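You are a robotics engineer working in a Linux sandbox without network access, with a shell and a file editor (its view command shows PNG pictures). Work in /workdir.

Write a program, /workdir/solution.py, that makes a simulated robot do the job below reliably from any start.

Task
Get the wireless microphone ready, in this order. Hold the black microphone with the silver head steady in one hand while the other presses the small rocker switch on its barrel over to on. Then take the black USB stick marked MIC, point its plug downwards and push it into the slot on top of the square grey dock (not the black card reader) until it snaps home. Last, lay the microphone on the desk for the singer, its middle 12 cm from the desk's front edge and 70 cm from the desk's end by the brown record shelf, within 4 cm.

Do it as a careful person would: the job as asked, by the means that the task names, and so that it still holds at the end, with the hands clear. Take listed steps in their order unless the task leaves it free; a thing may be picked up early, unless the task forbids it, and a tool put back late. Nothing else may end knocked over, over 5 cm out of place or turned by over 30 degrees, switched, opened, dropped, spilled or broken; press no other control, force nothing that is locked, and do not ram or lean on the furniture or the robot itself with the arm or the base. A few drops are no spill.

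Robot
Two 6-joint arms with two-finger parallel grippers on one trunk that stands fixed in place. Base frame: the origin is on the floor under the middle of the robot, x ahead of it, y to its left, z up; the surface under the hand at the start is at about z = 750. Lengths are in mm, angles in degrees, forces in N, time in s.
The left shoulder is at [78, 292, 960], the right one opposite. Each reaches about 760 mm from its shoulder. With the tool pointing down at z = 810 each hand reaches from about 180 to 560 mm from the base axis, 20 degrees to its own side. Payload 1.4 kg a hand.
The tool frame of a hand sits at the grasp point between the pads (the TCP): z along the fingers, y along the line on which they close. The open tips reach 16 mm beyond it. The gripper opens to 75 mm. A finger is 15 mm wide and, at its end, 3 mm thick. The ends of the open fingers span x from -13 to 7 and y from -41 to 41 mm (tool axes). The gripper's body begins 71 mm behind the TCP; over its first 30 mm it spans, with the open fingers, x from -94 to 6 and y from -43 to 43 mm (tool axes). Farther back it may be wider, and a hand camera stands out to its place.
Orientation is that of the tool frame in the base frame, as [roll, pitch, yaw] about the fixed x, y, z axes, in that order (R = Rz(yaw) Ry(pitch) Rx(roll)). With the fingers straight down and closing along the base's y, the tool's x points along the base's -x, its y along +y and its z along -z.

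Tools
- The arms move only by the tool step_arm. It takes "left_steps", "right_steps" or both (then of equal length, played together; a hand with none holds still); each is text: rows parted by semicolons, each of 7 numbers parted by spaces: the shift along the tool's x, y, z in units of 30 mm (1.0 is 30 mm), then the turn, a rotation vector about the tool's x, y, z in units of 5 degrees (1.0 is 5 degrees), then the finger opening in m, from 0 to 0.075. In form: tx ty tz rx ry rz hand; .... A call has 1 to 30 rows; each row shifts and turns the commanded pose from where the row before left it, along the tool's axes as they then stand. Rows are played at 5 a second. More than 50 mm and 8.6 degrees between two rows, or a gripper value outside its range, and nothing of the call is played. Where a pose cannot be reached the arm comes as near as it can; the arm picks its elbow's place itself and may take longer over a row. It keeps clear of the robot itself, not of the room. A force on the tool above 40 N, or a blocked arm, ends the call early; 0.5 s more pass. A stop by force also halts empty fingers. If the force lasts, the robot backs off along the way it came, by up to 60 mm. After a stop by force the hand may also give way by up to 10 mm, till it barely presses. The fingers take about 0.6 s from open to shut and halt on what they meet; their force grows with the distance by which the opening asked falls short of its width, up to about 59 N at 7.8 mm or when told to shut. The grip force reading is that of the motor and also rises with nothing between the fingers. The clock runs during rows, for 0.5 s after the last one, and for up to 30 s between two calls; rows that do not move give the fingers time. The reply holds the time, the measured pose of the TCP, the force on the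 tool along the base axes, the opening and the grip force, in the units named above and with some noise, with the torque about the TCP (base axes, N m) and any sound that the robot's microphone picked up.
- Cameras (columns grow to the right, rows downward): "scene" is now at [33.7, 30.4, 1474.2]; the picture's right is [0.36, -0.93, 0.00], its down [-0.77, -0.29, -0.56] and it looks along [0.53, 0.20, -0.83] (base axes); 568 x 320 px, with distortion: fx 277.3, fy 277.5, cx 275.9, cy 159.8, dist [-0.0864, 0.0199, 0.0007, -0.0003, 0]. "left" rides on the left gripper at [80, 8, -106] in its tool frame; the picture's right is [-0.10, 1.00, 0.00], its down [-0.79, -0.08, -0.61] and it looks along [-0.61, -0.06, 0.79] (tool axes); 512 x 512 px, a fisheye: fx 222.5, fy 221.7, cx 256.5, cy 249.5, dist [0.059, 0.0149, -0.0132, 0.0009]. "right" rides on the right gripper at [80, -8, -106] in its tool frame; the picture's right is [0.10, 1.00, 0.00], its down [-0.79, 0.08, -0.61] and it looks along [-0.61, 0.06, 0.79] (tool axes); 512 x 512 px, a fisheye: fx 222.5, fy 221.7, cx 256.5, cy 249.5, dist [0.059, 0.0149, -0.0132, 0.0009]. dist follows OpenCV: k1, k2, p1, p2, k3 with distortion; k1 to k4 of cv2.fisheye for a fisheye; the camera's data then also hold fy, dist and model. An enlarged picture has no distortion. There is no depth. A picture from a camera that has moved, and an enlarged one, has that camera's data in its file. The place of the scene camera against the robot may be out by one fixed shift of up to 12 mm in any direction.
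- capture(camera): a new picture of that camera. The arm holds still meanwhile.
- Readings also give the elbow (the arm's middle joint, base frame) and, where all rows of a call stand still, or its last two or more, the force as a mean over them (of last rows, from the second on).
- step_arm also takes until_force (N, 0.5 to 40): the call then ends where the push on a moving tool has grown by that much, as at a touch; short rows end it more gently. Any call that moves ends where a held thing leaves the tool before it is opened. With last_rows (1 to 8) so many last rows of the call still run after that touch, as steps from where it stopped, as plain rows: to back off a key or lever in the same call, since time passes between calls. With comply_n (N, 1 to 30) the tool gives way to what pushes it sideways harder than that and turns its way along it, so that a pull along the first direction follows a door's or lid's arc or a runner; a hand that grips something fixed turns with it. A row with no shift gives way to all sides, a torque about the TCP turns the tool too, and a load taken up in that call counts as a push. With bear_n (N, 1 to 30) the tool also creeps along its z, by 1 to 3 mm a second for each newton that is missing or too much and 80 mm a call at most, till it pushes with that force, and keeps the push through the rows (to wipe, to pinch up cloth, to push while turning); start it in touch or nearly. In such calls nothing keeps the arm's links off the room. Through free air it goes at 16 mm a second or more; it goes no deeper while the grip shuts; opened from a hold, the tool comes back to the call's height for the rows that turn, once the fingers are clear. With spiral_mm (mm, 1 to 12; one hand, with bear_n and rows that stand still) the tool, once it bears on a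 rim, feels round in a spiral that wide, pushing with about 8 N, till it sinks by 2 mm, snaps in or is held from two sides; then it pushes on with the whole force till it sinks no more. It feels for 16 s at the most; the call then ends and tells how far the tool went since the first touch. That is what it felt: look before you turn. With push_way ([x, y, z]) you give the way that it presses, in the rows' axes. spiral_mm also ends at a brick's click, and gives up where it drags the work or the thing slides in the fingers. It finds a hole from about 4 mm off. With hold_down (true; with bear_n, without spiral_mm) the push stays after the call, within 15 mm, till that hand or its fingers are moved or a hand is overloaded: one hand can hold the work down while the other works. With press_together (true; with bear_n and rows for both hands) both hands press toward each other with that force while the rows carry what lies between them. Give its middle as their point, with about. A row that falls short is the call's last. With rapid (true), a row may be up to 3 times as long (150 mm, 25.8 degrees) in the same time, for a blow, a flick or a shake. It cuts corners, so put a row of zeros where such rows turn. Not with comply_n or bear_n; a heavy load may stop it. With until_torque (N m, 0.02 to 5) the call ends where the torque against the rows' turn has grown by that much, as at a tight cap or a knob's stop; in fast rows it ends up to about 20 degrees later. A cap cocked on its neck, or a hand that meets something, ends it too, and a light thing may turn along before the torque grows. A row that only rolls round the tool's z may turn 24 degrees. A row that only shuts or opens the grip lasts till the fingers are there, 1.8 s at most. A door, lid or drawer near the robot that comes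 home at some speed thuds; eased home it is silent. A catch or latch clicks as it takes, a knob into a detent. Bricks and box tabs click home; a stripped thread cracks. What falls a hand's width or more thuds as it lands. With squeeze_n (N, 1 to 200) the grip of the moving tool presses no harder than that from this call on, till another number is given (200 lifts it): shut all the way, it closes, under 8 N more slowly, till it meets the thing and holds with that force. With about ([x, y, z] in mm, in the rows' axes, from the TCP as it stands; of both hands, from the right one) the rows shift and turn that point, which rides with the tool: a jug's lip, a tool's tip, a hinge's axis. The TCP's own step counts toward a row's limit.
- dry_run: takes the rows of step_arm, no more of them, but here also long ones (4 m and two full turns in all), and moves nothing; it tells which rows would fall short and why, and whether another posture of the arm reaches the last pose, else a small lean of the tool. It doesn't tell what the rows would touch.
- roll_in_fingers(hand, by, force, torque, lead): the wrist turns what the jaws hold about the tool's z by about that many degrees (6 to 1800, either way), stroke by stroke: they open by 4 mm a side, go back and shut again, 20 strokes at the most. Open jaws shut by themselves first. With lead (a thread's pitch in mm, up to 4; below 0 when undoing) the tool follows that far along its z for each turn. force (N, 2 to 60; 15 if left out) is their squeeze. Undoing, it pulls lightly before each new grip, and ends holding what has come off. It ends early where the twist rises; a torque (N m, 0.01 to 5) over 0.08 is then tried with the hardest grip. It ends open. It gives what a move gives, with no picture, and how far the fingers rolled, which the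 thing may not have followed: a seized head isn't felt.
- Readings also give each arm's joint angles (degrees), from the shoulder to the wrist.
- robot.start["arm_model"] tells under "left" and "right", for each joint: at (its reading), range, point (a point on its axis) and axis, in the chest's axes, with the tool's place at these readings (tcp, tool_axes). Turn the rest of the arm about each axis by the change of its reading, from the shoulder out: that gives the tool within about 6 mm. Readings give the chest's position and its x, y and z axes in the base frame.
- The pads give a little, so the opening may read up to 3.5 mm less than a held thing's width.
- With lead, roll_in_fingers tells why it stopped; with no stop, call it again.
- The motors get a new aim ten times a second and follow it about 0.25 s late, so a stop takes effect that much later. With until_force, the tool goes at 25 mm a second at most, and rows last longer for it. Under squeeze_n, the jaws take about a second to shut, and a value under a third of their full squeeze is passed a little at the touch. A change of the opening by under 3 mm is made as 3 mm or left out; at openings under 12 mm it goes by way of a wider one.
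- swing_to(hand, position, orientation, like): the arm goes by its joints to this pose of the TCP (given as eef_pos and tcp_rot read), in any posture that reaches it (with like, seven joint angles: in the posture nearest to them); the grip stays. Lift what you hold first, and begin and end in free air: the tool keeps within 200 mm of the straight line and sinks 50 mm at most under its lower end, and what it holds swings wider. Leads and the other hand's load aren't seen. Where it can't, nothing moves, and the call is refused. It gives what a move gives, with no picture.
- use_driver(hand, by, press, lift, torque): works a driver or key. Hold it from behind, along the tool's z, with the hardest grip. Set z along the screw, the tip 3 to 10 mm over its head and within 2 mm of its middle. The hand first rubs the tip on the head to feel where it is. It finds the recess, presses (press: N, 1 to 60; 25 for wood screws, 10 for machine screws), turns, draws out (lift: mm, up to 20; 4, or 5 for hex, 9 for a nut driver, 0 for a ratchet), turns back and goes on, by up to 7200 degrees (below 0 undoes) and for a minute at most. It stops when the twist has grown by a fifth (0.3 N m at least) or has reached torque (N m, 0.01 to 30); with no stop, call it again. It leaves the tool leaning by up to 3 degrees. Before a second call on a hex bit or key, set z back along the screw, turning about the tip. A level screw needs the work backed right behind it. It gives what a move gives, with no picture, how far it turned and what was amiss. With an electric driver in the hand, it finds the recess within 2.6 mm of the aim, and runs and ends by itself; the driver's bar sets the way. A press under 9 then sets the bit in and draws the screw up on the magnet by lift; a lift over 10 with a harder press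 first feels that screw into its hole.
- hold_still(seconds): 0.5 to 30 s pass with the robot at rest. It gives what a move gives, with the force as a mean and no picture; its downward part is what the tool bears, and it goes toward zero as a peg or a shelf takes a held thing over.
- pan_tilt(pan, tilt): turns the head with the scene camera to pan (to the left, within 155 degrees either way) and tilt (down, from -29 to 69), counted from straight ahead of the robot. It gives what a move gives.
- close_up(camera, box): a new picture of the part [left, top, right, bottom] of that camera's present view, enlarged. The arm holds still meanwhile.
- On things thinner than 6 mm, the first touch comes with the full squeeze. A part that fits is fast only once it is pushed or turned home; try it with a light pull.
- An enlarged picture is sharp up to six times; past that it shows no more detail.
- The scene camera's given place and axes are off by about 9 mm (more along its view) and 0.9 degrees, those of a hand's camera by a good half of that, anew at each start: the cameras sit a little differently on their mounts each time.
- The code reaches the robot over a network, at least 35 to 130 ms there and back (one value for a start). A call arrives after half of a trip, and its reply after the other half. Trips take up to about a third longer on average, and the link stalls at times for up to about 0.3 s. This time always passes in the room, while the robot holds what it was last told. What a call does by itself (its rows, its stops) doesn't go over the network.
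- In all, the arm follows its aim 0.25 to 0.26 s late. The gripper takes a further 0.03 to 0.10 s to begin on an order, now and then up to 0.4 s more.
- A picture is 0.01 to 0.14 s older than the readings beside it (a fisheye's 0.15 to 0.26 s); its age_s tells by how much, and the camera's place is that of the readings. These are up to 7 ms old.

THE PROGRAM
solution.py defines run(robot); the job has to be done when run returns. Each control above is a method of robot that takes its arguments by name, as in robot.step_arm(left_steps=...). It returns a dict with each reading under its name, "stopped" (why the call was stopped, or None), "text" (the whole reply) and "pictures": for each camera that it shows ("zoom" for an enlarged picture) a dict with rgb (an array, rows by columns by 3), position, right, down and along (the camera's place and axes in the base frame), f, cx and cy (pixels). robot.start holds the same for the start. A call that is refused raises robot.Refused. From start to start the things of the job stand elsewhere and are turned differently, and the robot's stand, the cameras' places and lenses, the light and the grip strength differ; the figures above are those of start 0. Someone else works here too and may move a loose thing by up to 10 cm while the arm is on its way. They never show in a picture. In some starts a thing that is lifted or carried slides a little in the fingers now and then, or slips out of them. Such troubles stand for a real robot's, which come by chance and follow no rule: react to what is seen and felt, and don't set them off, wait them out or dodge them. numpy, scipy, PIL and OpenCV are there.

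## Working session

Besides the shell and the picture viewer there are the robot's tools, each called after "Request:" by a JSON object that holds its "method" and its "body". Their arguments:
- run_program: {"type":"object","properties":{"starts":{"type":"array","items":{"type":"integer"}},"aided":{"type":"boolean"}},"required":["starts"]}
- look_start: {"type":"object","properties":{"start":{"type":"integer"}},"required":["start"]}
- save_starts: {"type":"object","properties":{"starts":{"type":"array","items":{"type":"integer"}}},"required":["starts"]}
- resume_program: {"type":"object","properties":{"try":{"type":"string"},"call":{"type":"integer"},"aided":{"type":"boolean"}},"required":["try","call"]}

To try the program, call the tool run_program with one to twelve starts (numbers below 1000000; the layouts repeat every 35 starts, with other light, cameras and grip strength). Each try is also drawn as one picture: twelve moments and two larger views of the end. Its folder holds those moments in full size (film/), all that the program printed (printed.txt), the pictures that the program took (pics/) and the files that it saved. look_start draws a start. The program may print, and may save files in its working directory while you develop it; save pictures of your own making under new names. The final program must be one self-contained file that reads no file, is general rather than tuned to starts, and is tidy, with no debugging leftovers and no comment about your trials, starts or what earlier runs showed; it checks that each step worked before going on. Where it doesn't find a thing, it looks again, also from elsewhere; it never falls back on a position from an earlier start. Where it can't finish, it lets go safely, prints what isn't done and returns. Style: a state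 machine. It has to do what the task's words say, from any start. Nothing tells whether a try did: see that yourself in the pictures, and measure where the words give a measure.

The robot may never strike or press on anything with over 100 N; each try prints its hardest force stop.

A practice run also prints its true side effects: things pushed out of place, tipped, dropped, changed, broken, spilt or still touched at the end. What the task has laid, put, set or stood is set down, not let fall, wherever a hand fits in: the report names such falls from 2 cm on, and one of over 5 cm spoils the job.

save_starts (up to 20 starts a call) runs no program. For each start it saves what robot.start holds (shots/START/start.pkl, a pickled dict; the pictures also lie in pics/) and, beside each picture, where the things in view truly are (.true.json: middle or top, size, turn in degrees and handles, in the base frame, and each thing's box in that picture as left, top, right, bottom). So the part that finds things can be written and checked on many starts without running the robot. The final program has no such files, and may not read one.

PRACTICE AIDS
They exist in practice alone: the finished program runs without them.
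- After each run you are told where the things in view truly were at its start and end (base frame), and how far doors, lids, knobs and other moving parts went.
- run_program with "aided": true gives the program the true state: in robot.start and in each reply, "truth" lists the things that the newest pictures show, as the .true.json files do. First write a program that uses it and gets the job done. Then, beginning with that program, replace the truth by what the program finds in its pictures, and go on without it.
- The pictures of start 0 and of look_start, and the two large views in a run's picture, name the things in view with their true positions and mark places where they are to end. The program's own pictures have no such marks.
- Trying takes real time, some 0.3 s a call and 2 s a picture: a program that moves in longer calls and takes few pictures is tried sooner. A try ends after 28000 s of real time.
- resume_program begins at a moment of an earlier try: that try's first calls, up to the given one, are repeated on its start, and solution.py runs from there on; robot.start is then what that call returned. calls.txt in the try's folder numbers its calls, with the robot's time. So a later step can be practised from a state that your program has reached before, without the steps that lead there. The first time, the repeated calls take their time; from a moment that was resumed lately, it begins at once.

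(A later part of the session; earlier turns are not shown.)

View /workdir/dev/v.png

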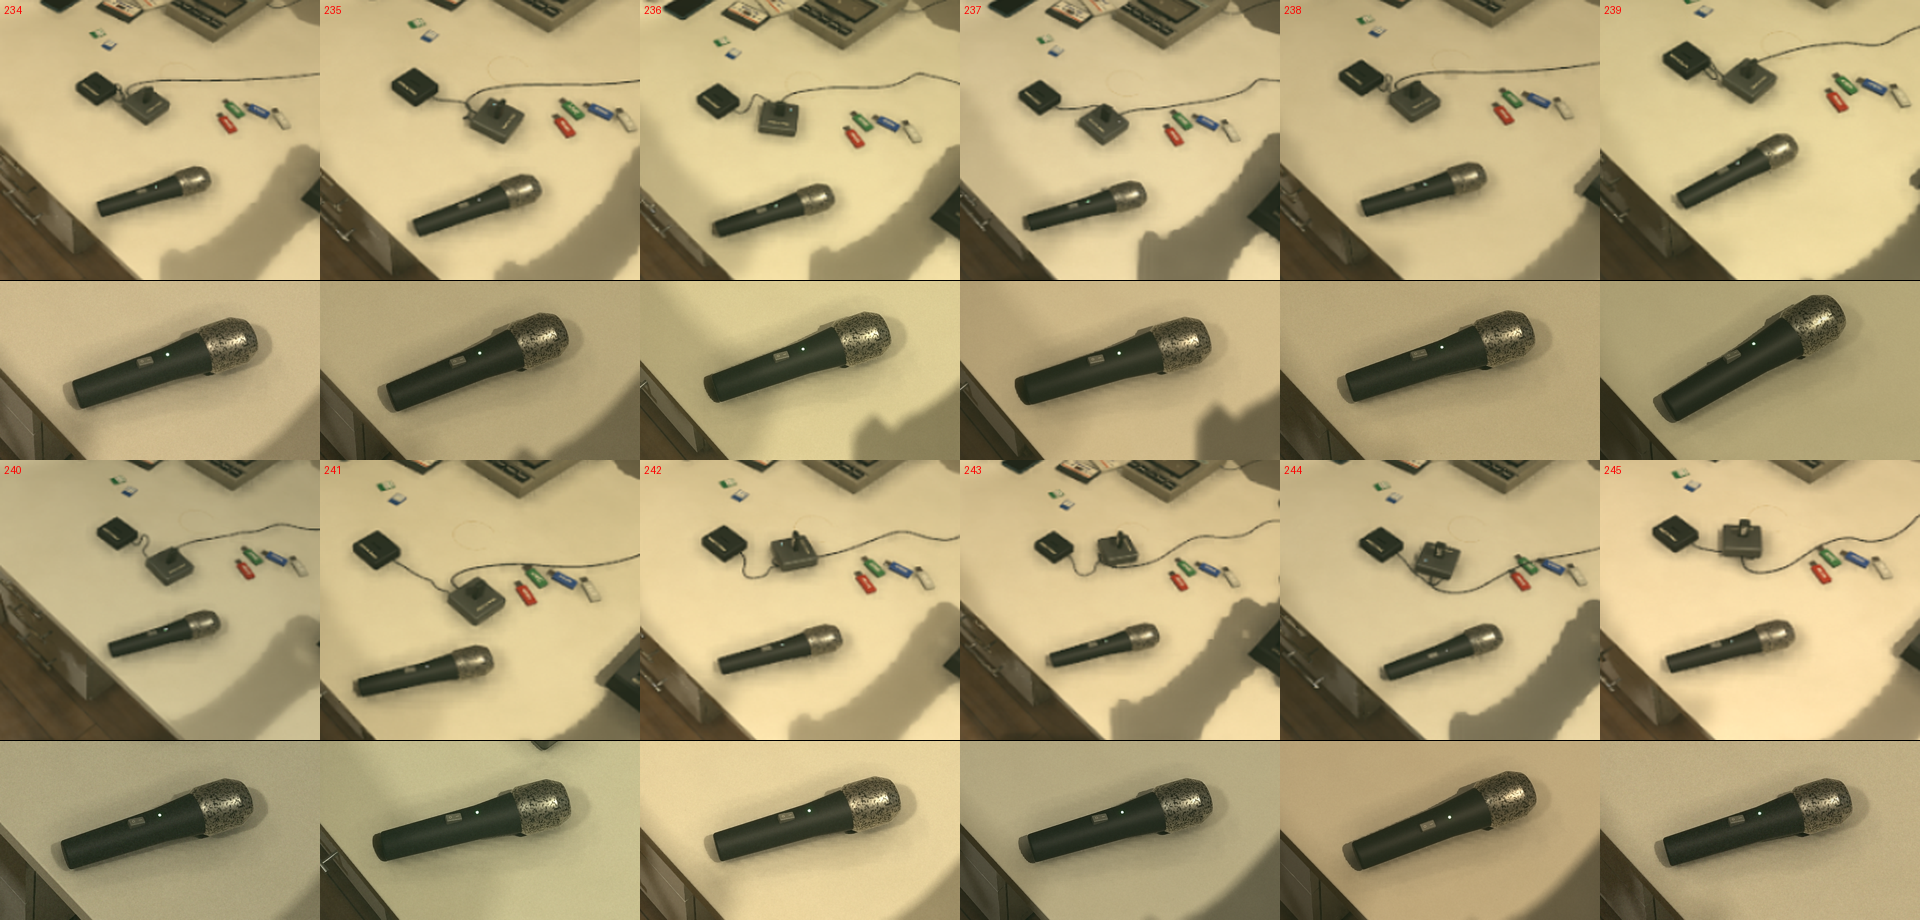

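View /workdir/runs/105_start244/film.png

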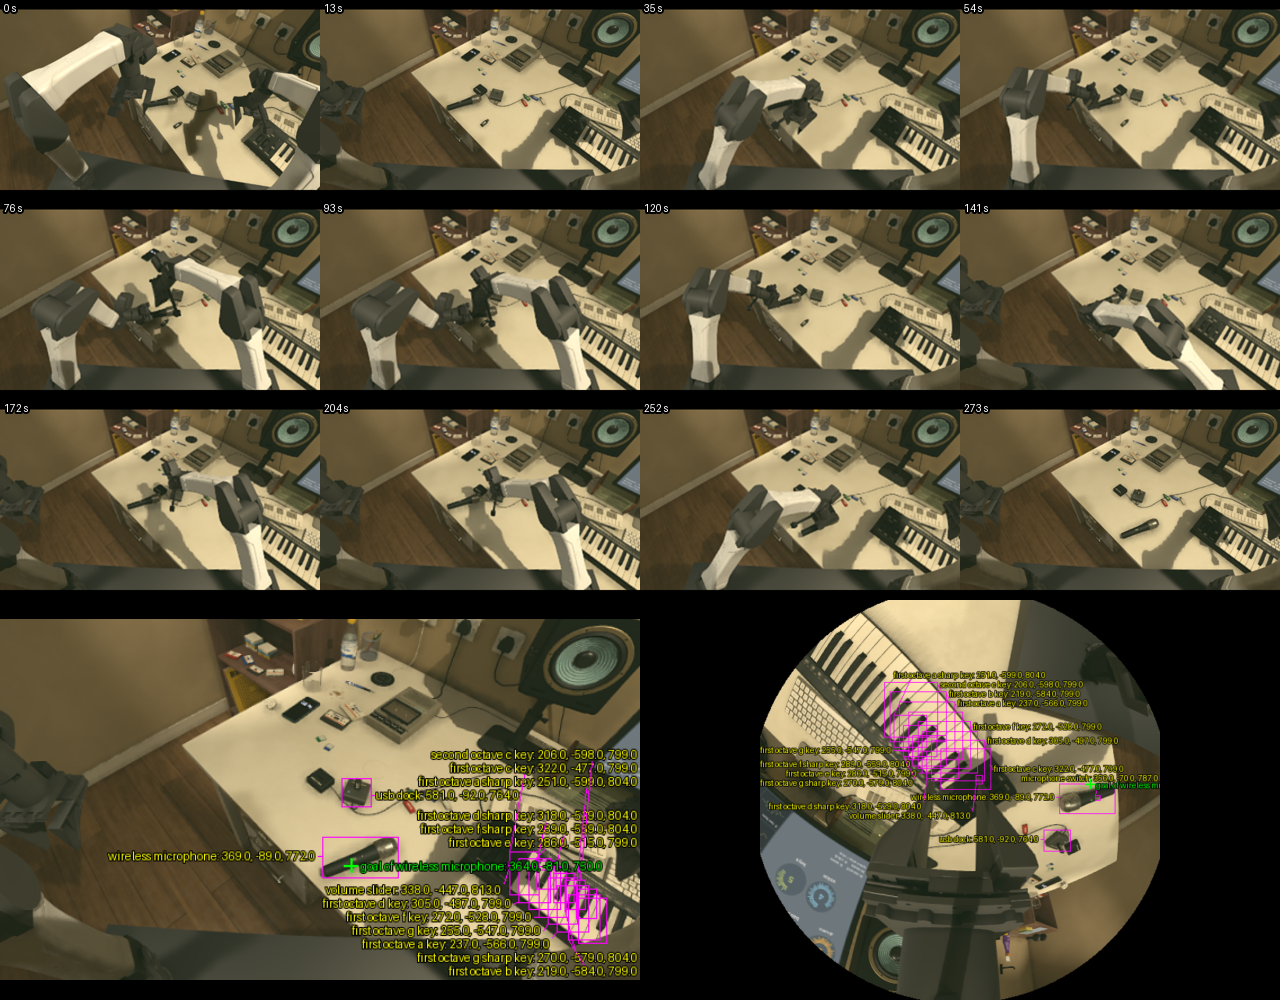

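View /workdir/runs/105_start235/film.png

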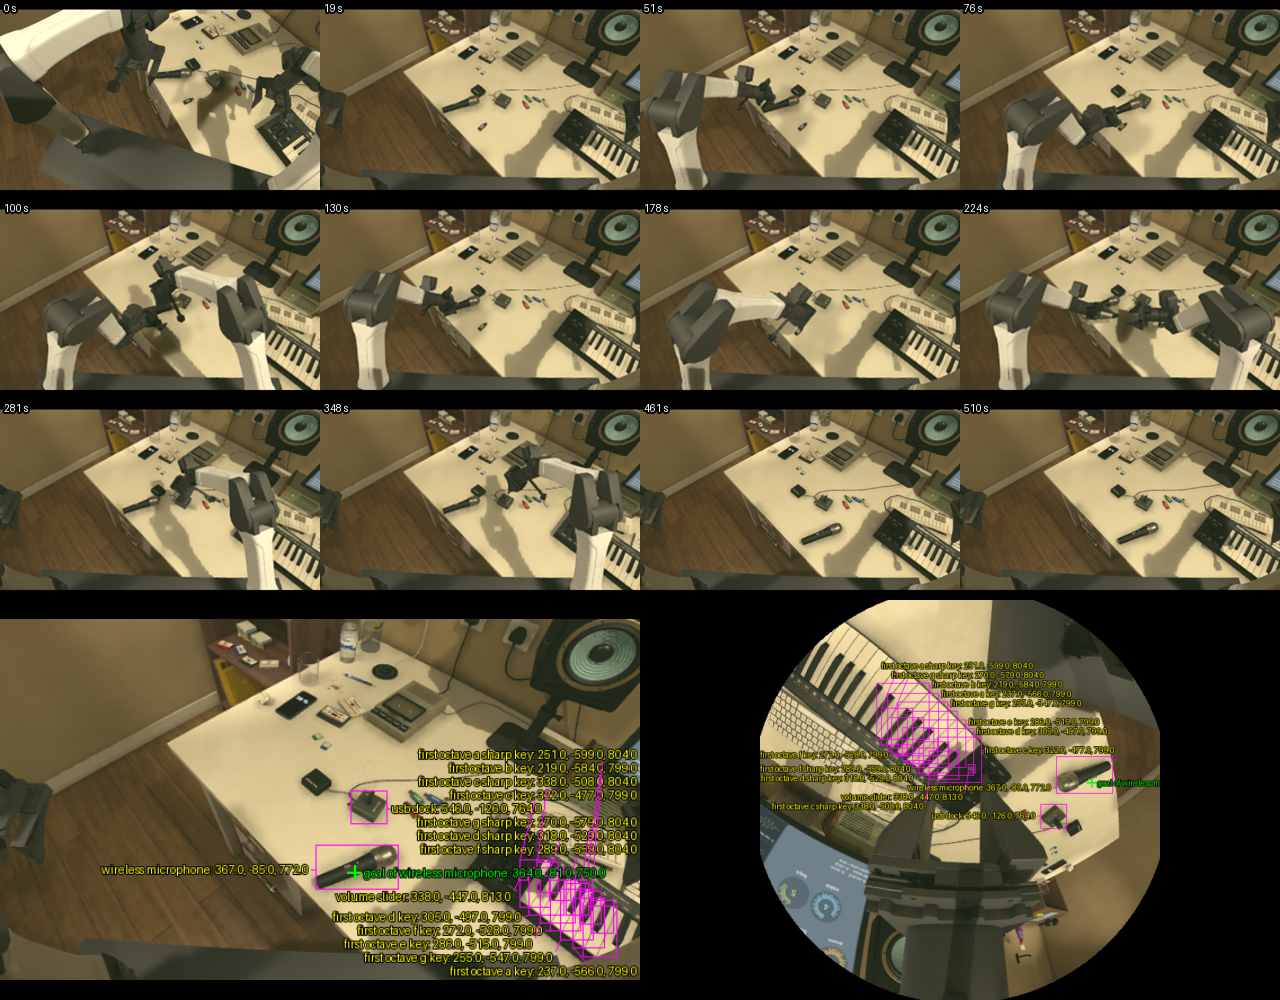

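View /workdir/runs/105_start241/film.png

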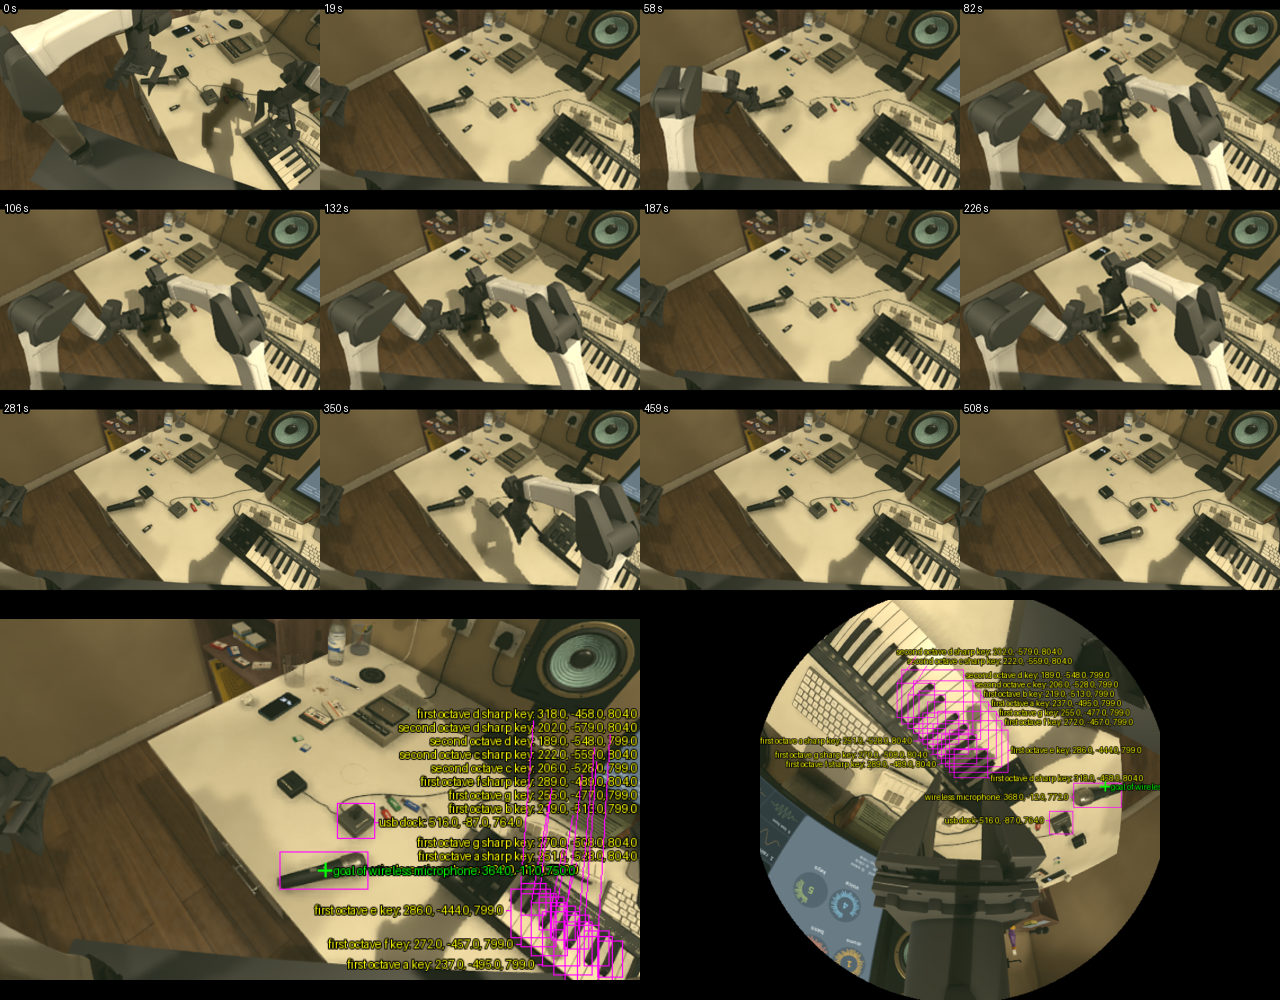

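```bash
cd /workdir && cat src/p6_job.py
```

```text
# ---------------------------------------------------------------- the job

HEAD_POSES = (3, 54), (-10, 50), (14, 58)
PRESS_AIMS = (0, 0.5), (3, 0), (-1, 2), (1.5, -1.5)  # along and across the switch
PRESSING_GAP = 3  # if the lower fingertip misses the end of the switch, the other one lands on it
LEAST_LIKENESS, SURE_LIKENESS = 0.7, 0.82
MOST_ROLL, STROKE = 30, 36  # how far the left hand can tilt with the microphone, in the air and on the desk
MOST_SETBACKS = 12


class Job:
    """The state machine: each state is a method that does its step, checks it and names the next state."""

    def __init__(self, robot):
        self.link = Link(robot)
        self.left, self.right = Arm(self.link, "left"), Arm(self.link, "right")
        self.mic = Thing("microphone", MIC, MIC_BODY)
        self.stick = Thing("MIC stick", STICK, STICK_BODY)
        self.dock = Thing("dock", DOCK, DOCK_BODY)
        self.desk = self.goal = self.right_grip = self.press = self.dock_home = None
        self.clutter, self.corners, self.homes, self.strays = Balls(), [], {}, []
        self.switched = self.waiting = self.plugged = self.laid = False
        self.setbacks = self.blind_looks = self.roll = self.rollings = self.presses = 0
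        self.levelings = self.tidyings = self.layings = 0
        self.laying_bias = np.zeros(3)

    # ---- helpers

    def obstacles(self, *but):
        """All that is in the way, but for these things and arms and what the arms hold."""
        but += tuple(arm.thing for arm in but if isinstance(arm, Arm))
        parts = [part for part in (self.mic, self.stick, self.dock, self.left, self.right) if part not in but]
        return sum((part.balls() for part in parts), self.clutter + CHEST)

    def park(self, arm):
        if arm.reading.gap_to(PARKED[arm.side])[0] > 20:
            arm.travel(PARKED[arm.side].moved(arm.shift, arm.turn), self.obstacles(arm))

    def retreat(self, arm):
        """Takes an empty hand out of whatever it was doing."""
        arm.lead[:] = 0
        if arm.pose.p[2] < DESK + 200:
            with suppress(Setback):
                if arm.opening > 3:
                    arm.fingers(max(arm.asked_opening, min(arm.opening + 25, 75)))
                arm.move(arm.pose.moved(-30 * arm.pose.R[:, 2] + 35 * UP), within=20, tries=2)
        arm.forget_bearings()
        with suppress(Setback):
            self.park(arm)

    def find(self, thing, finder, whole, places, margin):
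        """Looks closely at one place after the other; gives the view that shows the thing."""
        best, shown = LEAST_LIKENESS, None
        for place in places:
            view = View(self.link.enlarge("scene", whole, place[None], margin))
            pose, score = finder(view, place)
            say("find", thing.name, place, round(score, 2), pose and (pose.p, round(bearing(pose.R[:, 0])), round(roll_of(pose))))
            if score > best:
                thing.place, best, shown = pose, score, view
            if best > SURE_LIKENESS:
                break
        if not shown:
            self.blind_looks += 1
            raise Setback(f"the {thing.name} is not in sight")
        return shown

    def find_strays(self, whole, desk):
        """Notes where the coloured sticks around the dock lie, as its cord can turn them. Gives those that it has turned."""
        strays = []
        for name, place in zip(("red stick", "green stick", "blue stick"), desk.coloured(self.dock.place.p)):
            pose, score = find_coloured_stick(View(self.link.enlarge("scene", whole, place[None], 40)), place)
            say("coloured", name, place, round(score, 2), pose.p, round(bearing(pose.R[:, 0])))
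            if score > LEAST_LIKENESS and not self.plugged:
                self.homes[name] = pose
            elif score > 0.55 and self.plugged and name in self.homes:
                shift, by = pose.gap_to(self.homes[name])
                if 25 < by < 120 and shift < 50:
                    strays.append(Thing(name, COLOURED_STICK, place=pose))
        return strays

    def approach(self, arm, thing, goal, opening, height=30):
        """Brings the fingertips down to a pose by a thing on the desk, with two looks at it on the way."""
        arm.asked_opening = opening
        arm.travel(goal.moved((height + 45) * UP), self.obstacles(arm))
        arm.sight(thing, 50, 4)
        arm.move(goal.moved(height * UP), tries=2)
        arm.sight(thing, 12, 1)
        arm.move(goal.moved(18 * UP), step=10, tries=2)
        arm.touch_down(goal)
        say("touched", arm.shift, arm.turn, arm.pose @ TIP - goal @ TIP)

    def pick(self, arm, thing, grip, opening, widths, height=30):
        self.approach(arm, thing, thing.pose @ grip, opening, height)
        arm.fingers(0)
        if not widths[0] < arm.opening < widths[1]:
            raise Setback(f"the {arm.side} hand has missed the {thing.name}")
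        arm.take(thing)

    def set_down(self, arm, place, opening):
        """The desk takes the weight before the fingers open, and they open a little at first: round things roll."""
        goal = place @ arm.grip.inv()
        arm.move(goal.moved(10 * UP), step=6, tries=2)
        arm.move(goal, step=3, within=3, tries=2)
        resting = arm.joints(goal)
        arm.send([tool_at(arm.side, resting + share * (arm.lead + arm.burden(resting))) for share in np.linspace(1, 0, 5)])
        arm.way[:] = arm.lead[:] = 0
        arm.thing.place = place
        arm.release(arm.opening + 4)
        arm.fingers(opening)
        arm.move(arm.pose.moved(70 * UP), within=15)

    def put_back(self, arm):
        place = plan_rest(arm.thing, self.obstacles(arm))
        raised = (lifted(place) if arm.thing is self.mic else place).moved(12 * UP)
        arm.move(arm.pose.moved(12 * UP), step=6, tries=1)
        arm.travel(raised @ arm.grip.inv(), self.obstacles(arm))
        self.set_down(arm, place, 60 if arm.thing is self.mic else 40)
        self.park(arm)

    def put_stick_down(self):
        """From the grip on its tail: the plug meets the desk first, and the stick pivots flat."""
        right, stick = self.right, self.stick
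        tool = plan_putting_down(stick.place, right.hold, self.desk, self.obstacles(right))
        right.travel(tool.moved(35 * UP), self.obstacles(right))
        right.grip = right.hold
        self.set_down(right, tool @ right.hold, 40)
        right.forget_bearings()
        self.park(right)

    def see_switch(self, doubt, twist, span):
        """The right hand takes its bearings from the held microphone, which can pivot in the pads, and from its switch.
        Tells how well the switch fits as off and as on."""
        left, right, mic = self.left, self.right, self.mic
        seen = right.observe(mic, doubt, twist, right.covers())
        left.hold = Pose(PAD, turn(mic.pose.way_to(seen)[1] @ left.pose.R * LEFT)) @ Pose(-PAD) @ left.hold
        right.adopt(seen, mic.pose)
        view = right.look((mic.pose @ (SWITCH - 8 * UP))[None], 30)
        view.boost(mic.pose @ SWITCH)
        (off, off_fit), (on, on_fit) = (find_switch(view, mic.pose, state, right.covers(), span) for state in (SWITCH_OFF, SWITCH_ON))
        if max(on_fit, off_fit) > (0.66 if span else 0.55):
            seen = on if on_fit > off_fit else off
            left.hold = left.hold @ Pose(R=turn(roll_of(mic.pose.inv() @ seen) * AHEAD))
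            right.shift += mic.pose @ SWITCH - seen @ SWITCH
        return off_fit, on_fit

    def over_switch(self, height):
        aside = PRESS_AIMS[self.presses % len(PRESS_AIMS)]
        return self.press.moved(self.mic.pose @ (PRESS_POINT + (*aside, height)) - self.press @ FINGER_END)

    def plug_in_dock(self):
        return self.dock.pose.inv() @ (self.stick.pose @ PLUG)

    def bear_down(self, steps):
        """Leads the stick through poses on the dock, each with a push into it; a more upright one, if the dock lies aslant."""
        right = self.right
        push = right.push(right.hold @ PLUG, -unit(self.dock.pose.R[:, 2] + UP))
        right.follow([right.joints(self.dock.pose @ stick @ right.hold.inv()) for stick, _ in steps], [force * push for _, force in steps])
        say("plug", self.plug_in_dock(), SEATED.way_to(self.dock.pose.inv() @ self.stick.pose)[1], right.shift)

    def see_plug(self, doubt=8, twist=1):
        """Where the plug is against the slot. The light dock gives way to it, so any change is put down to the dock."""
        self.dock.place = self.right.observe(self.dock, doubt, twist, self.right.covers())
        say("seen", self.plug_in_dock())
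        return self.plug_in_dock()

    def see_depth(self):
        """How deep the upright plug is. The camera then looks too flatly at the dock to tell how that is turned."""
        axes = self.dock.place.R
        depth = -self.see_plug(12, 1.5)[2]
        self.dock.place = Pose(self.dock.place.p, axes)
        return depth

    # ---- states

    def clear_hands(self):
        for arm in (self.right, self.left):
            if arm.pose.p[2] < DESK + 200:
                arm.move(arm.pose.moved((-30, 0, 70)), within=20)
            self.park(arm)
        return self.survey

    def survey(self):
        pan, tilt = HEAD_POSES[self.blind_looks % len(HEAD_POSES)]
        self.link.call("pan_tilt", pan=pan, tilt=tilt)
        self.link.call("hold_still", seconds=0.6)
        whole = View(self.link.call("capture", camera="scene")["pictures"]["scene"])
        desk = Desk(whole, self.desk and self.desk.corner)
        if not self.right.thing:
            view = self.find(self.mic, find_mic, whole, desk.spots(180, 34, 3, self.mic.place), 100)
            self.roll = switch_roll(view, self.mic.place)
            say("roll", self.roll)
            if not self.desk:
                self.goal = desk.corner @ (SINGERS_PLACE * magnification(view, self.mic.place))
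                say("scale", magnification(view, self.mic.place))
        if not self.plugged:
            self.find(self.dock, find_dock, whole, desk.spots(70, 70, 7, self.dock.place, grey=True), 70)
        if self.right.thing:
            return self.aim_stick
        if not self.plugged:
            self.find(self.stick, find_stick, whole, desk.spots(50, 18, 8, self.stick.place), 40)
        due = self.tidyings < 4 and not self.layings if self.plugged else not self.desk
        self.strays = self.find_strays(whole, desk) if due else []
        self.desk, self.clutter = desk, desk.clutter(self.mic.balls() + self.dock.balls() + self.stick.balls())
        say("goal", self.goal)
        if self.plugged:
            return self.turn_back if self.strays else self.check_place
        if not self.switched:
            return self.gauge_cameras
        return self.level_dock if self.dock.pose.R[2, 2] < 0.97 and self.levelings < 2 else self.take_stick

    def gauge_cameras(self):
        for arm in (self.right, self.left):
            if arm.lens_shift is None:
                errors, arm.asked_opening = [], 66
                for swing in (0, 35, -35):
                    arm.travel(plan_gauging(arm.side, swing, self.desk, self.obstacles(arm)), self.obstacles(arm))
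                    errors.append(arm.camera_error())
                    if errors[-1][0] > 0.85:
                        break
                _, arm.lens_shift = max(errors, key=lambda error: error[0])
                self.park(arm)
        return self.roll_mic if abs(self.roll) > MOST_ROLL and self.rollings < 6 else self.take_mic

    def take_mic(self):
        left, mic, obstacles = self.left, self.mic, self.obstacles(self.mic, self.left)
        along, best_lean, widths = (-15, 15, (29, 39)) if self.plugged else (-53, 45, (29.5, 33.4))  # the barrel tapers
        grips = [(room_for("left", 60, obstacles, mic.pose @ mic_grip(lean, along)), lean) for lean in (45, 30, 15, 0)]
        room, lean = max(grips, key=lambda item: min(item[0], 10) - abs(item[1] - best_lean) / 30)
        say("mic grips", grips)
        if room < 0:
            raise Setback("the left hand does not reach the microphone")
        self.pick(left, mic, mic_grip(lean, along), 60, widths, 65)
        left.move(lifted(mic.place) @ left.grip.inv(), step=6, tries=3)
        return self.lay_mic if self.plugged else self.offer_mic

    def roll_mic(self):
        """A microphone that has slipped can lie with its switch turned away. The hand tilts to and fro about the barrel,
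        shut one way and loose the other: let free, it would roll off."""
        left, mic, obstacles = self.left, self.mic, self.obstacles(self.mic, self.left)

        def tilted(angle, grip):
            return mic.place @ Pose(R=turn(angle * AHEAD)) @ grip

        grip = neck_grip(max((0, 15, 30, 45), key=lambda lean: min(12, *(
            room_for("left", 60, obstacles, tilted(angle, neck_grip(lean))) for angle in (0, STROKE))) - lean / 15))
        self.pick(left, mic, grip, 60, (31, 41), 65)
        loose, strokes = left.opening + 5, int(abs(self.roll) / STROKE) + 1
        roll = -self.roll / strokes
        self.rollings += 1
        left.release(0)
        for outward in (True, False) * strokes:
            shut = outward == (roll > 0)
            left.fingers(0 if shut else loose)
            if left.opening < 28:
                raise Setback("the left hand has lost the microphone")
            shares = np.linspace(0, 1, 8)[1:]
            left.follow([left.joints(tilted(abs(roll) * (share if outward else 1 - share), grip).moved(shut * 30 * share * (1 - share) * UP))
                         for share in shares])
            left.move(tilted(abs(roll) * outward, grip), step=3, within=2.5, tries=2)
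            tr(self, f"stroke {outward} {shut}")
        left.fingers(loose)
        left.fingers(60)
        left.move(left.pose.moved(70 * UP), within=15)
        self.park(left)
        return self.survey

    def offer_mic(self):
        left, right = self.left, self.right
        left.hold = left.grip @ Pose(R=turn(np.clip(self.roll, -MOST_ROLL, MOST_ROLL) * AHEAD))
        offered, self.press = plan_press(self.mic.place, left.hold, self.desk, self.obstacles(left, right))
        left.move(offered @ left.hold.inv(), step=12, tries=3)
        left.relax()
        right.asked_opening = PRESSING_GAP
        right.travel(self.press.moved(60 * UP), self.obstacles(right))
        right.sight(self.mic, 70, 5)
        off_fit, on_fit = self.see_switch(25, 3, 32)
        self.switched = on_fit > max(off_fit + 0.2, LEAST_LIKENESS)
        return self.return_mic if self.switched else self.press_switch

    def press_switch(self):
        left, right = self.left, self.right
        for doubt, height, span in ((20, 25, 24), (10, 9, 0)):
            right.move(self.over_switch(height), step=6, tries=3)
            self.see_switch(doubt, doubt / 8, span)
        right.trim(FINGER_END, self.over_switch(6) @ FINGER_END, 1.2, tries=4)
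        say("tip", self.mic.pose.inv() @ (right.pose @ FINGER_END) - PRESS_POINT)
        self.link.sounds = ""
        right.follow([right.joints(self.over_switch(height)) for height in (4, 2, 0, -1)])
< truncated lines 291-303 >
...sed {push}", "right")
        squeeze(np.divide(push, 2), (0, 0))
        right.move(self.over_switch(40), step=8, tries=2)
        off_fit, on_fit = self.see_switch(25, 7, 24)
        self.switched = on_fit > off_fit + (0 if "click" in self.link.sounds else 0.2)
        self.presses += 1
        if not self.switched and self.presses % len(PRESS_AIMS) == 0:
            raise Setback("the switch has not gone over")
        return self.return_mic if self.switched else self.press_switch

    def return_mic(self):
        left, right = self.left, self.right
        right.move(right.pose.moved(50 * UP), within=15)
        right.forget_bearings()
        self.park(right)
        self.put_back(left)
        return self.survey

    def level_dock(self):
        """A dock that lies aslant on something would rock under the plug: two fingers hook its high side and draw it off."""
        right, dock = self.right, self.dock
        downhill = unit(dock.pose.R[:, 2] * [1, 1, 0])

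        def hook(behind, height):
            return leaning(-UP, downhill, 48, TIP, dock.pose.p * [1, 1, 0] - behind * downhill + (DESK + height) * UP)

        self.levelings += 1
        right.asked_opening = 26
        if room_for("right", 26, self.obstacles(right, dock), hook(68, 38)) < 0:
            return self.take_stick
        right.travel(hook(35, 125), self.obstacles(right))
        right.sight(dock, 50, 5)
        right.move(hook(55, 75), tries=2)
        right.sight(dock, 12, 1.5)
        right.move(hook(68, 38), step=6, tries=2)
        right.move(hook(18, 33), step=3, tries=1)
        self.retreat(right)
        return self.survey

    def take_stick(self):
        stick, obstacles = self.stick, self.obstacles(self.stick, self.left, self.right)
        up = round(roll_of(stick.pose) / 90) * 90
        up = 180 if up == -180 else up
        widths = (4, 12) if up % 180 else (14, 22)
        _, side, lean = plan_insertion(self.dock.pose, obstacles, up)[0]
        self.right_grip = tail_grip(side, lean)
        taker, grip = (self.right, desk_grip(up, 1, STEEP - 90, -5)) if side == up else (self.left, desk_grip(up, -1, 5, 4))
        say("insertion", _, side, lean, "room", room_for(taker.side, 40, obstacles, stick.pose @ grip))
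        if room_for(taker.side, 40, obstacles, stick.pose @ grip) > 8:
            self.pick(taker, stick, grip, 40, widths)
            taker.move(taker.pose.moved(30 * UP), step=10, within=8)
            return self.aim_stick if taker is self.right else self.hand_over
        moves = []
        for arm in (self.left, self.right):
            for camera in (-1, 1):
                room, hold = max(((room_for(arm.side, 40, obstacles, stick.pose @ hold) - lean / 9, hold) for lean in (0, 15, 30)
                                  for hold in [desk_grip(up, camera, lean, -6)]), key=lambda item: item[0])
                if room > 0:
                    merit, pose = plan_move(stick.pose, arm.side, hold, (taker.side, grip), self.desk, obstacles)
                    moves.append((min(room, merit), arm, hold, pose))
        if not moves:
            raise Setback("neither hand reaches the MIC stick")
        _, arm, hold, pose = max(moves, key=lambda move: move[0])
        say("move stick", _, arm.side, stick.pose.way_to(pose))
        self.pick(arm, stick, hold, 40, widths)
        arm.move(arm.pose.moved(15 * UP), step=8, within=6)
        arm.travel(pose.moved(15 * UP) @ arm.grip.inv(), self.obstacles(arm))
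        self.set_down(arm, pose, 40)
        self.park(arm)
        return self.survey

    def hand_over(self):
        """The left hand offers the stick, and the right one closes in on its tail."""
        left, right, stick = self.left, self.right, self.stick
        left.forget_bearings()
        right.forget_bearings()
        left.gauge_hold(8)
        for _ in range(3):
            planned = left.hold
            offered = plan_handover(planned.inv(), self.right_grip, self.desk, self.obstacles(left, right))
            left.travel(offered @ planned.inv(), self.obstacles(left))
            left.relax()
            left.gauge_hold(6)
            if planned.gap_to(left.hold)[1] < 8:
                break
        else:
            raise Setback("the MIC stick keeps turning in the left hand")
        right.asked_opening = 54
        goal = stick.pose @ self.right_grip
        right.travel(goal.moved(-STAND_OFF * goal.R[:, 2]), self.obstacles(right))
        if not (left.guide(right, 31) or left.guide(right, 45)):
            raise Setback("the hands do not see each other")
        for back, doubt in ((25, 14), (6, 9)):
            right.move(goal.moved(-back * goal.R[:, 2]), step=8, within=2.5, tries=3)
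            left.guide(right, doubt)
        right.move(goal, step=8, within=2.5, tries=3)
        right.fingers(0)
        if right.opening < 4:
            raise Setback("the right hand has missed the MIC stick")
        right.take(stick)
        left.release(40)
        left.move(left.pose.moved(-60 * left.pose.R[:, 2]), within=15)
        self.park(left)
        return self.aim_stick

    def aim_stick(self):
        right, dock = self.right, self.dock
        right.travel(plan_gauging("right", 0, self.desk, self.obstacles(right)), self.obstacles(right))
        right.gauge_hold(10)
        right.travel(dock.pose @ SEATED.moved(67 * UP) @ right.hold.inv(), self.obstacles(right))
        right.sight(dock, 50, 5)
        right.move(dock.pose @ SEATED.moved(37 * UP) @ right.hold.inv(), step=8, tries=2)
        right.sight(dock, 12, 1.5)
        right.gauge_hold(6)
        self.dock_home = self.dock_home or dock.place
        return self.enter_slot

    def enter_slot(self):
        """A corner of the tilted plug is drawn over the dock till it drops into the slot."""
        right, dock = self.right, self.dock
        corner = plan_corner(right.reading @ right.pose.inv() @ dock.pose, right.hold, dock.pose.p - self.dock_home.p, self.corners,
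                             self.obstacles(right, dock))
        say("corners", np.array(corner), "drift", self.dock_home.way_to(dock.pose))
        self.corners.append(corner)
        way = np.sign(corner)
        start = way * (-4, -3, 0)
        right.move(dock.pose @ entering(corner, 1, start + 9 * UP) @ right.hold.inv(), step=5, within=3, tries=2)
        right.gauge_hold(3)
        right.sight(dock, 8, 1)
        say("seen", self.plug_in_dock())
        if np.linalg.norm((self.plug_in_dock() - start)[:2]) > 2:
            right.move(dock.pose @ entering(corner, 1, start + 7 * UP) @ right.hold.inv(), step=3, tries=1)
            self.see_plug()
        untouched = dock.pose
        self.bear_down([(entering(corner, 1, start + height * UP), force) for height, force in ((5, 0), (3, 0), (2, 0.1), (1, 0.5), (0, 0.8))])
        top, last = -9, 99
        for drag in range(7):
            plug = self.see_plug()
            sinking, last = 2.6 < plug[2] < last - 0.7, plug[2]
            top = max(top, 2.3 if sinking else plug[2])
            caught = plug[2] < max(top - 1.9, -1.5) and np.all(np.abs(plug[:2]) + min(plug[2], 0) < (2.8, 1.8))
            spent = drag == 6 or (plug * way).max() > 4.5 or np.any(np.greater(untouched.gap_to(dock.pose), (14, 11)))
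            if caught and (spent or plug[2] < -1.5 or plug[0] * way[0] > -0.75):
                return self.straighten
            if spent:
                return self.withdraw_plug
            pull = (way * min(2 + 2 * drag, 9) + np.clip(-plug, -6, 6) * (1, 1, 0)) * (0.2 if sinking else 1)
            self.bear_down([(entering(corner, 1, plug + share * pull - 2.5 * UP), 1 + 0.1 * drag) for share in (0.4, 0.7, 0.85, 1)])

    def withdraw_plug(self):
        right = self.right
        right.move(right.pose.moved(-(12 - self.plug_in_dock()[2]) * self.stick.pose.R[:, 0]), step=3, tries=3)
        if len(self.corners) % 6 == 0:
            raise Setback("the plug does not go into the slot")
        self.see_plug(15, 2)
        if len(self.corners) % 2:
            return self.enter_slot
        right.move(right.pose.moved(30 * UP), within=10)
        return self.aim_stick

    def straighten(self):
        """The corner is kept against the slot's walls while the stick comes upright and sinks."""
        corner, place = self.corners[-1], self.plug_in_dock()
        for shares in np.linspace(11 / 12, 0, 12).reshape(3, 4):
            place[2] = self.plug_in_dock()[2] - 1
            self.bear_down([(entering(corner, share, place + 3 * share * np.sign(corner)), 1.3) for share in shares])
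        self.bear_down([(upright(self.plug_in_dock()), force) for force in (2, 2.5, 3)])
        depth = self.see_depth()
        say("upright", self.plug_in_dock())
        return self.push_home if depth > 2 else self.withdraw_plug

    def push_home(self):
        """Each push rises and falls within one call, so that the soft arm is never left straining."""
        self.link.sounds = ""
        stick = upright(self.plug_in_dock())
        for peak in (11, 14, 17, 20, 24, 28, 32):
            with suppress(Setback):
                self.bear_down([(stick, 2 + share * (peak - 2)) for share in (0.25, 0.5, 0.7, 0.85, 1, 1, 0.7, 0.4, 0.15, 0)])
            if "snap" in self.link.sounds or peak == 14 and self.see_depth() < 6:
                break
        with suppress(Setback):
            self.bear_down([(upright(self.plug_in_dock()), force) for force in (1, 0.5)])
        return self.restore_dock if "snap" in self.link.sounds else self.withdraw_plug

    def restore_dock(self):
        """A dock that the plug has dragged far is slid back by the stick, as far as there is room."""
        right, dock = self.right, self.dock
        shift, by = dock.pose.way_to(self.dock_home)
        say("dock off by", shift, by)
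        if np.hypot(*shift[:2]) > 35 or abs(by[2]) > 20:
            obstacles = self.obstacles(right, dock)
            seat, grip = upright(self.plug_in_dock()), right.hold.inv()
            with suppress(Setback):
                for place in dock.pose.line_to(dock.pose.moved(0.7 * shift * (1, 1, 0), 0.7 * by * UP), 8, 5):
                    if room_for("right", 20, obstacles, place @ seat @ grip, 0) < 0:
                        break
                    dock.place = place
                    self.bear_down([(seat, 0.5)])
        return self.leave_stick

    def leave_stick(self):
        right = self.right
        self.plugged, self.stick.place = True, self.dock.pose @ SEATED
        with suppress(Setback):
            right.relax()
        right.release(36)
        right.move(right.pose.moved(-25 * right.pose.R[:, 2] + 45 * UP), step=8, within=15)
        right.forget_bearings()
        self.park(right)
        return self.survey

    def turn_back(self):
        """Pushes at the tail of a stick that the dock's cord has turned. Shut fingers cannot catch the cord."""
        right, stick = self.right, self.strays.pop()
        angle = np.clip(stick.place.way_to(self.homes[stick.name])[1][2], -45, 45)
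        first, last = (stick.place @ (-20, aside, -4.5) for aside in (21 * np.sign(angle), 13 * np.sign(angle) - 0.6 * angle))
        tools = [leaning(-UP, heading(bearing(SHOULDERS["right"] - first)), lean, TIP, first) for lean in range(20, 51, 5)]
        rooms = [room_for("right", 0, self.obstacles(right), tool) for tool in tools]
        say("turn back", stick.name, angle, np.round(rooms))
        if max(rooms) < 0:
            print(f"NOT done: turn the {stick.name} back, as it is out of reach")
            del self.homes[stick.name]
            return self.turn_back if self.strays else self.check_place
        self.tidyings += 1
        tool = tools[np.minimum(rooms, 12).argmax()]
        self.approach(right, stick, tool, 0)
        right.move(tool.moved(last - first + 2 * UP), step=3, within=3, tries=2)
        right.move(right.pose.moved(5 * unit(first - last) + 60 * UP), step=8, within=15)
        self.park(right)
        return self.survey

    def check_place(self):
        miss = (self.goal - self.mic.pose.p) * [1, 1, 0]
        say("miss", miss)
        self.laid = self.layings > 0 and np.linalg.norm(miss) < 8 + 4 * self.layings
        if self.laid or self.layings > 4:
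            return None
        if self.layings > 1 and np.linalg.norm(miss) < 40:
            self.laying_bias += 0.7 * miss
        return self.take_mic

    def lay_mic(self):
        left, obstacles = self.left, self.obstacles(self.left)
        place = plan_laying(self.mic.place, left.grip, self.goal + self.laying_bias, self.desk, obstacles)
        left.travel(lifted(place) @ left.grip.inv(), obstacles)
        self.set_down(left, place, 60)
        self.layings += 1
        self.park(left)
        return self.survey

    def recover(self):
        """Frees the hands and looks again. A stick in the right hand first waits low over the desk; the next time it
        is put down, to be taken anew."""
        left, right = self.left, self.right
        for arm in (right, left):
            if arm.emptied:
                arm.release(0)
            if not arm.thing:
                self.retreat(arm)
        if left.thing:
            self.put_back(left)
        if right.thing:
            self.waiting = not self.waiting and self.setbacks <= MOST_SETBACKS
            with suppress(Setback):
                right.move(right.pose.moved(30 * UP), within=20, tries=2)
            if self.waiting:
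                right.travel(plan_waiting(right.hold, self.desk, self.obstacles(right)), self.obstacles(right))
                right.forget_bearings()
            else:
                self.put_stick_down()
        return self.survey

    def let_go(self):
        """What the hands could not put back is set down where it is."""
        for arm in (self.right, self.left):
            if arm.thing and not arm.emptied:
                with suppress(Setback):
                    arm.move(arm.pose.moved(-(arm.thing.balls().height() + 2) * UP), step=5, tries=2)
            if arm.thing:
                with suppress(Setback):
                    arm.release(arm.opening + 4)
            self.retreat(arm)
        return self.survey

    def give_up(self):
        with suppress(Setback):
            self.recover()
        self.let_go()
        return None


def run(robot):
    job = Job(robot)
    state, in_a_row = job.clear_hands, 0
    while state:
        try:
            state, in_a_row = state(), 0
        except Setback as setback:
            print(f"{state.__name__}: {setback}")
            job.setbacks, in_a_row = job.setbacks + 1, in_a_row + 1
            state = job.give_up if job.setbacks > MOST_SETBACKS else job.let_go if in_a_row > 2 else job.recover
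    for done, step in ((job.switched, "switch the microphone on"), (job.plugged, "plug the MIC stick into the dock"),
                       (job.laid, "lay the microphone at the singer's place")):
        print("done:" if done else "NOT done:", step)
```

```bash
cd /workdir && cmp solution.py final_v2.py && echo same
```

```text
same
```

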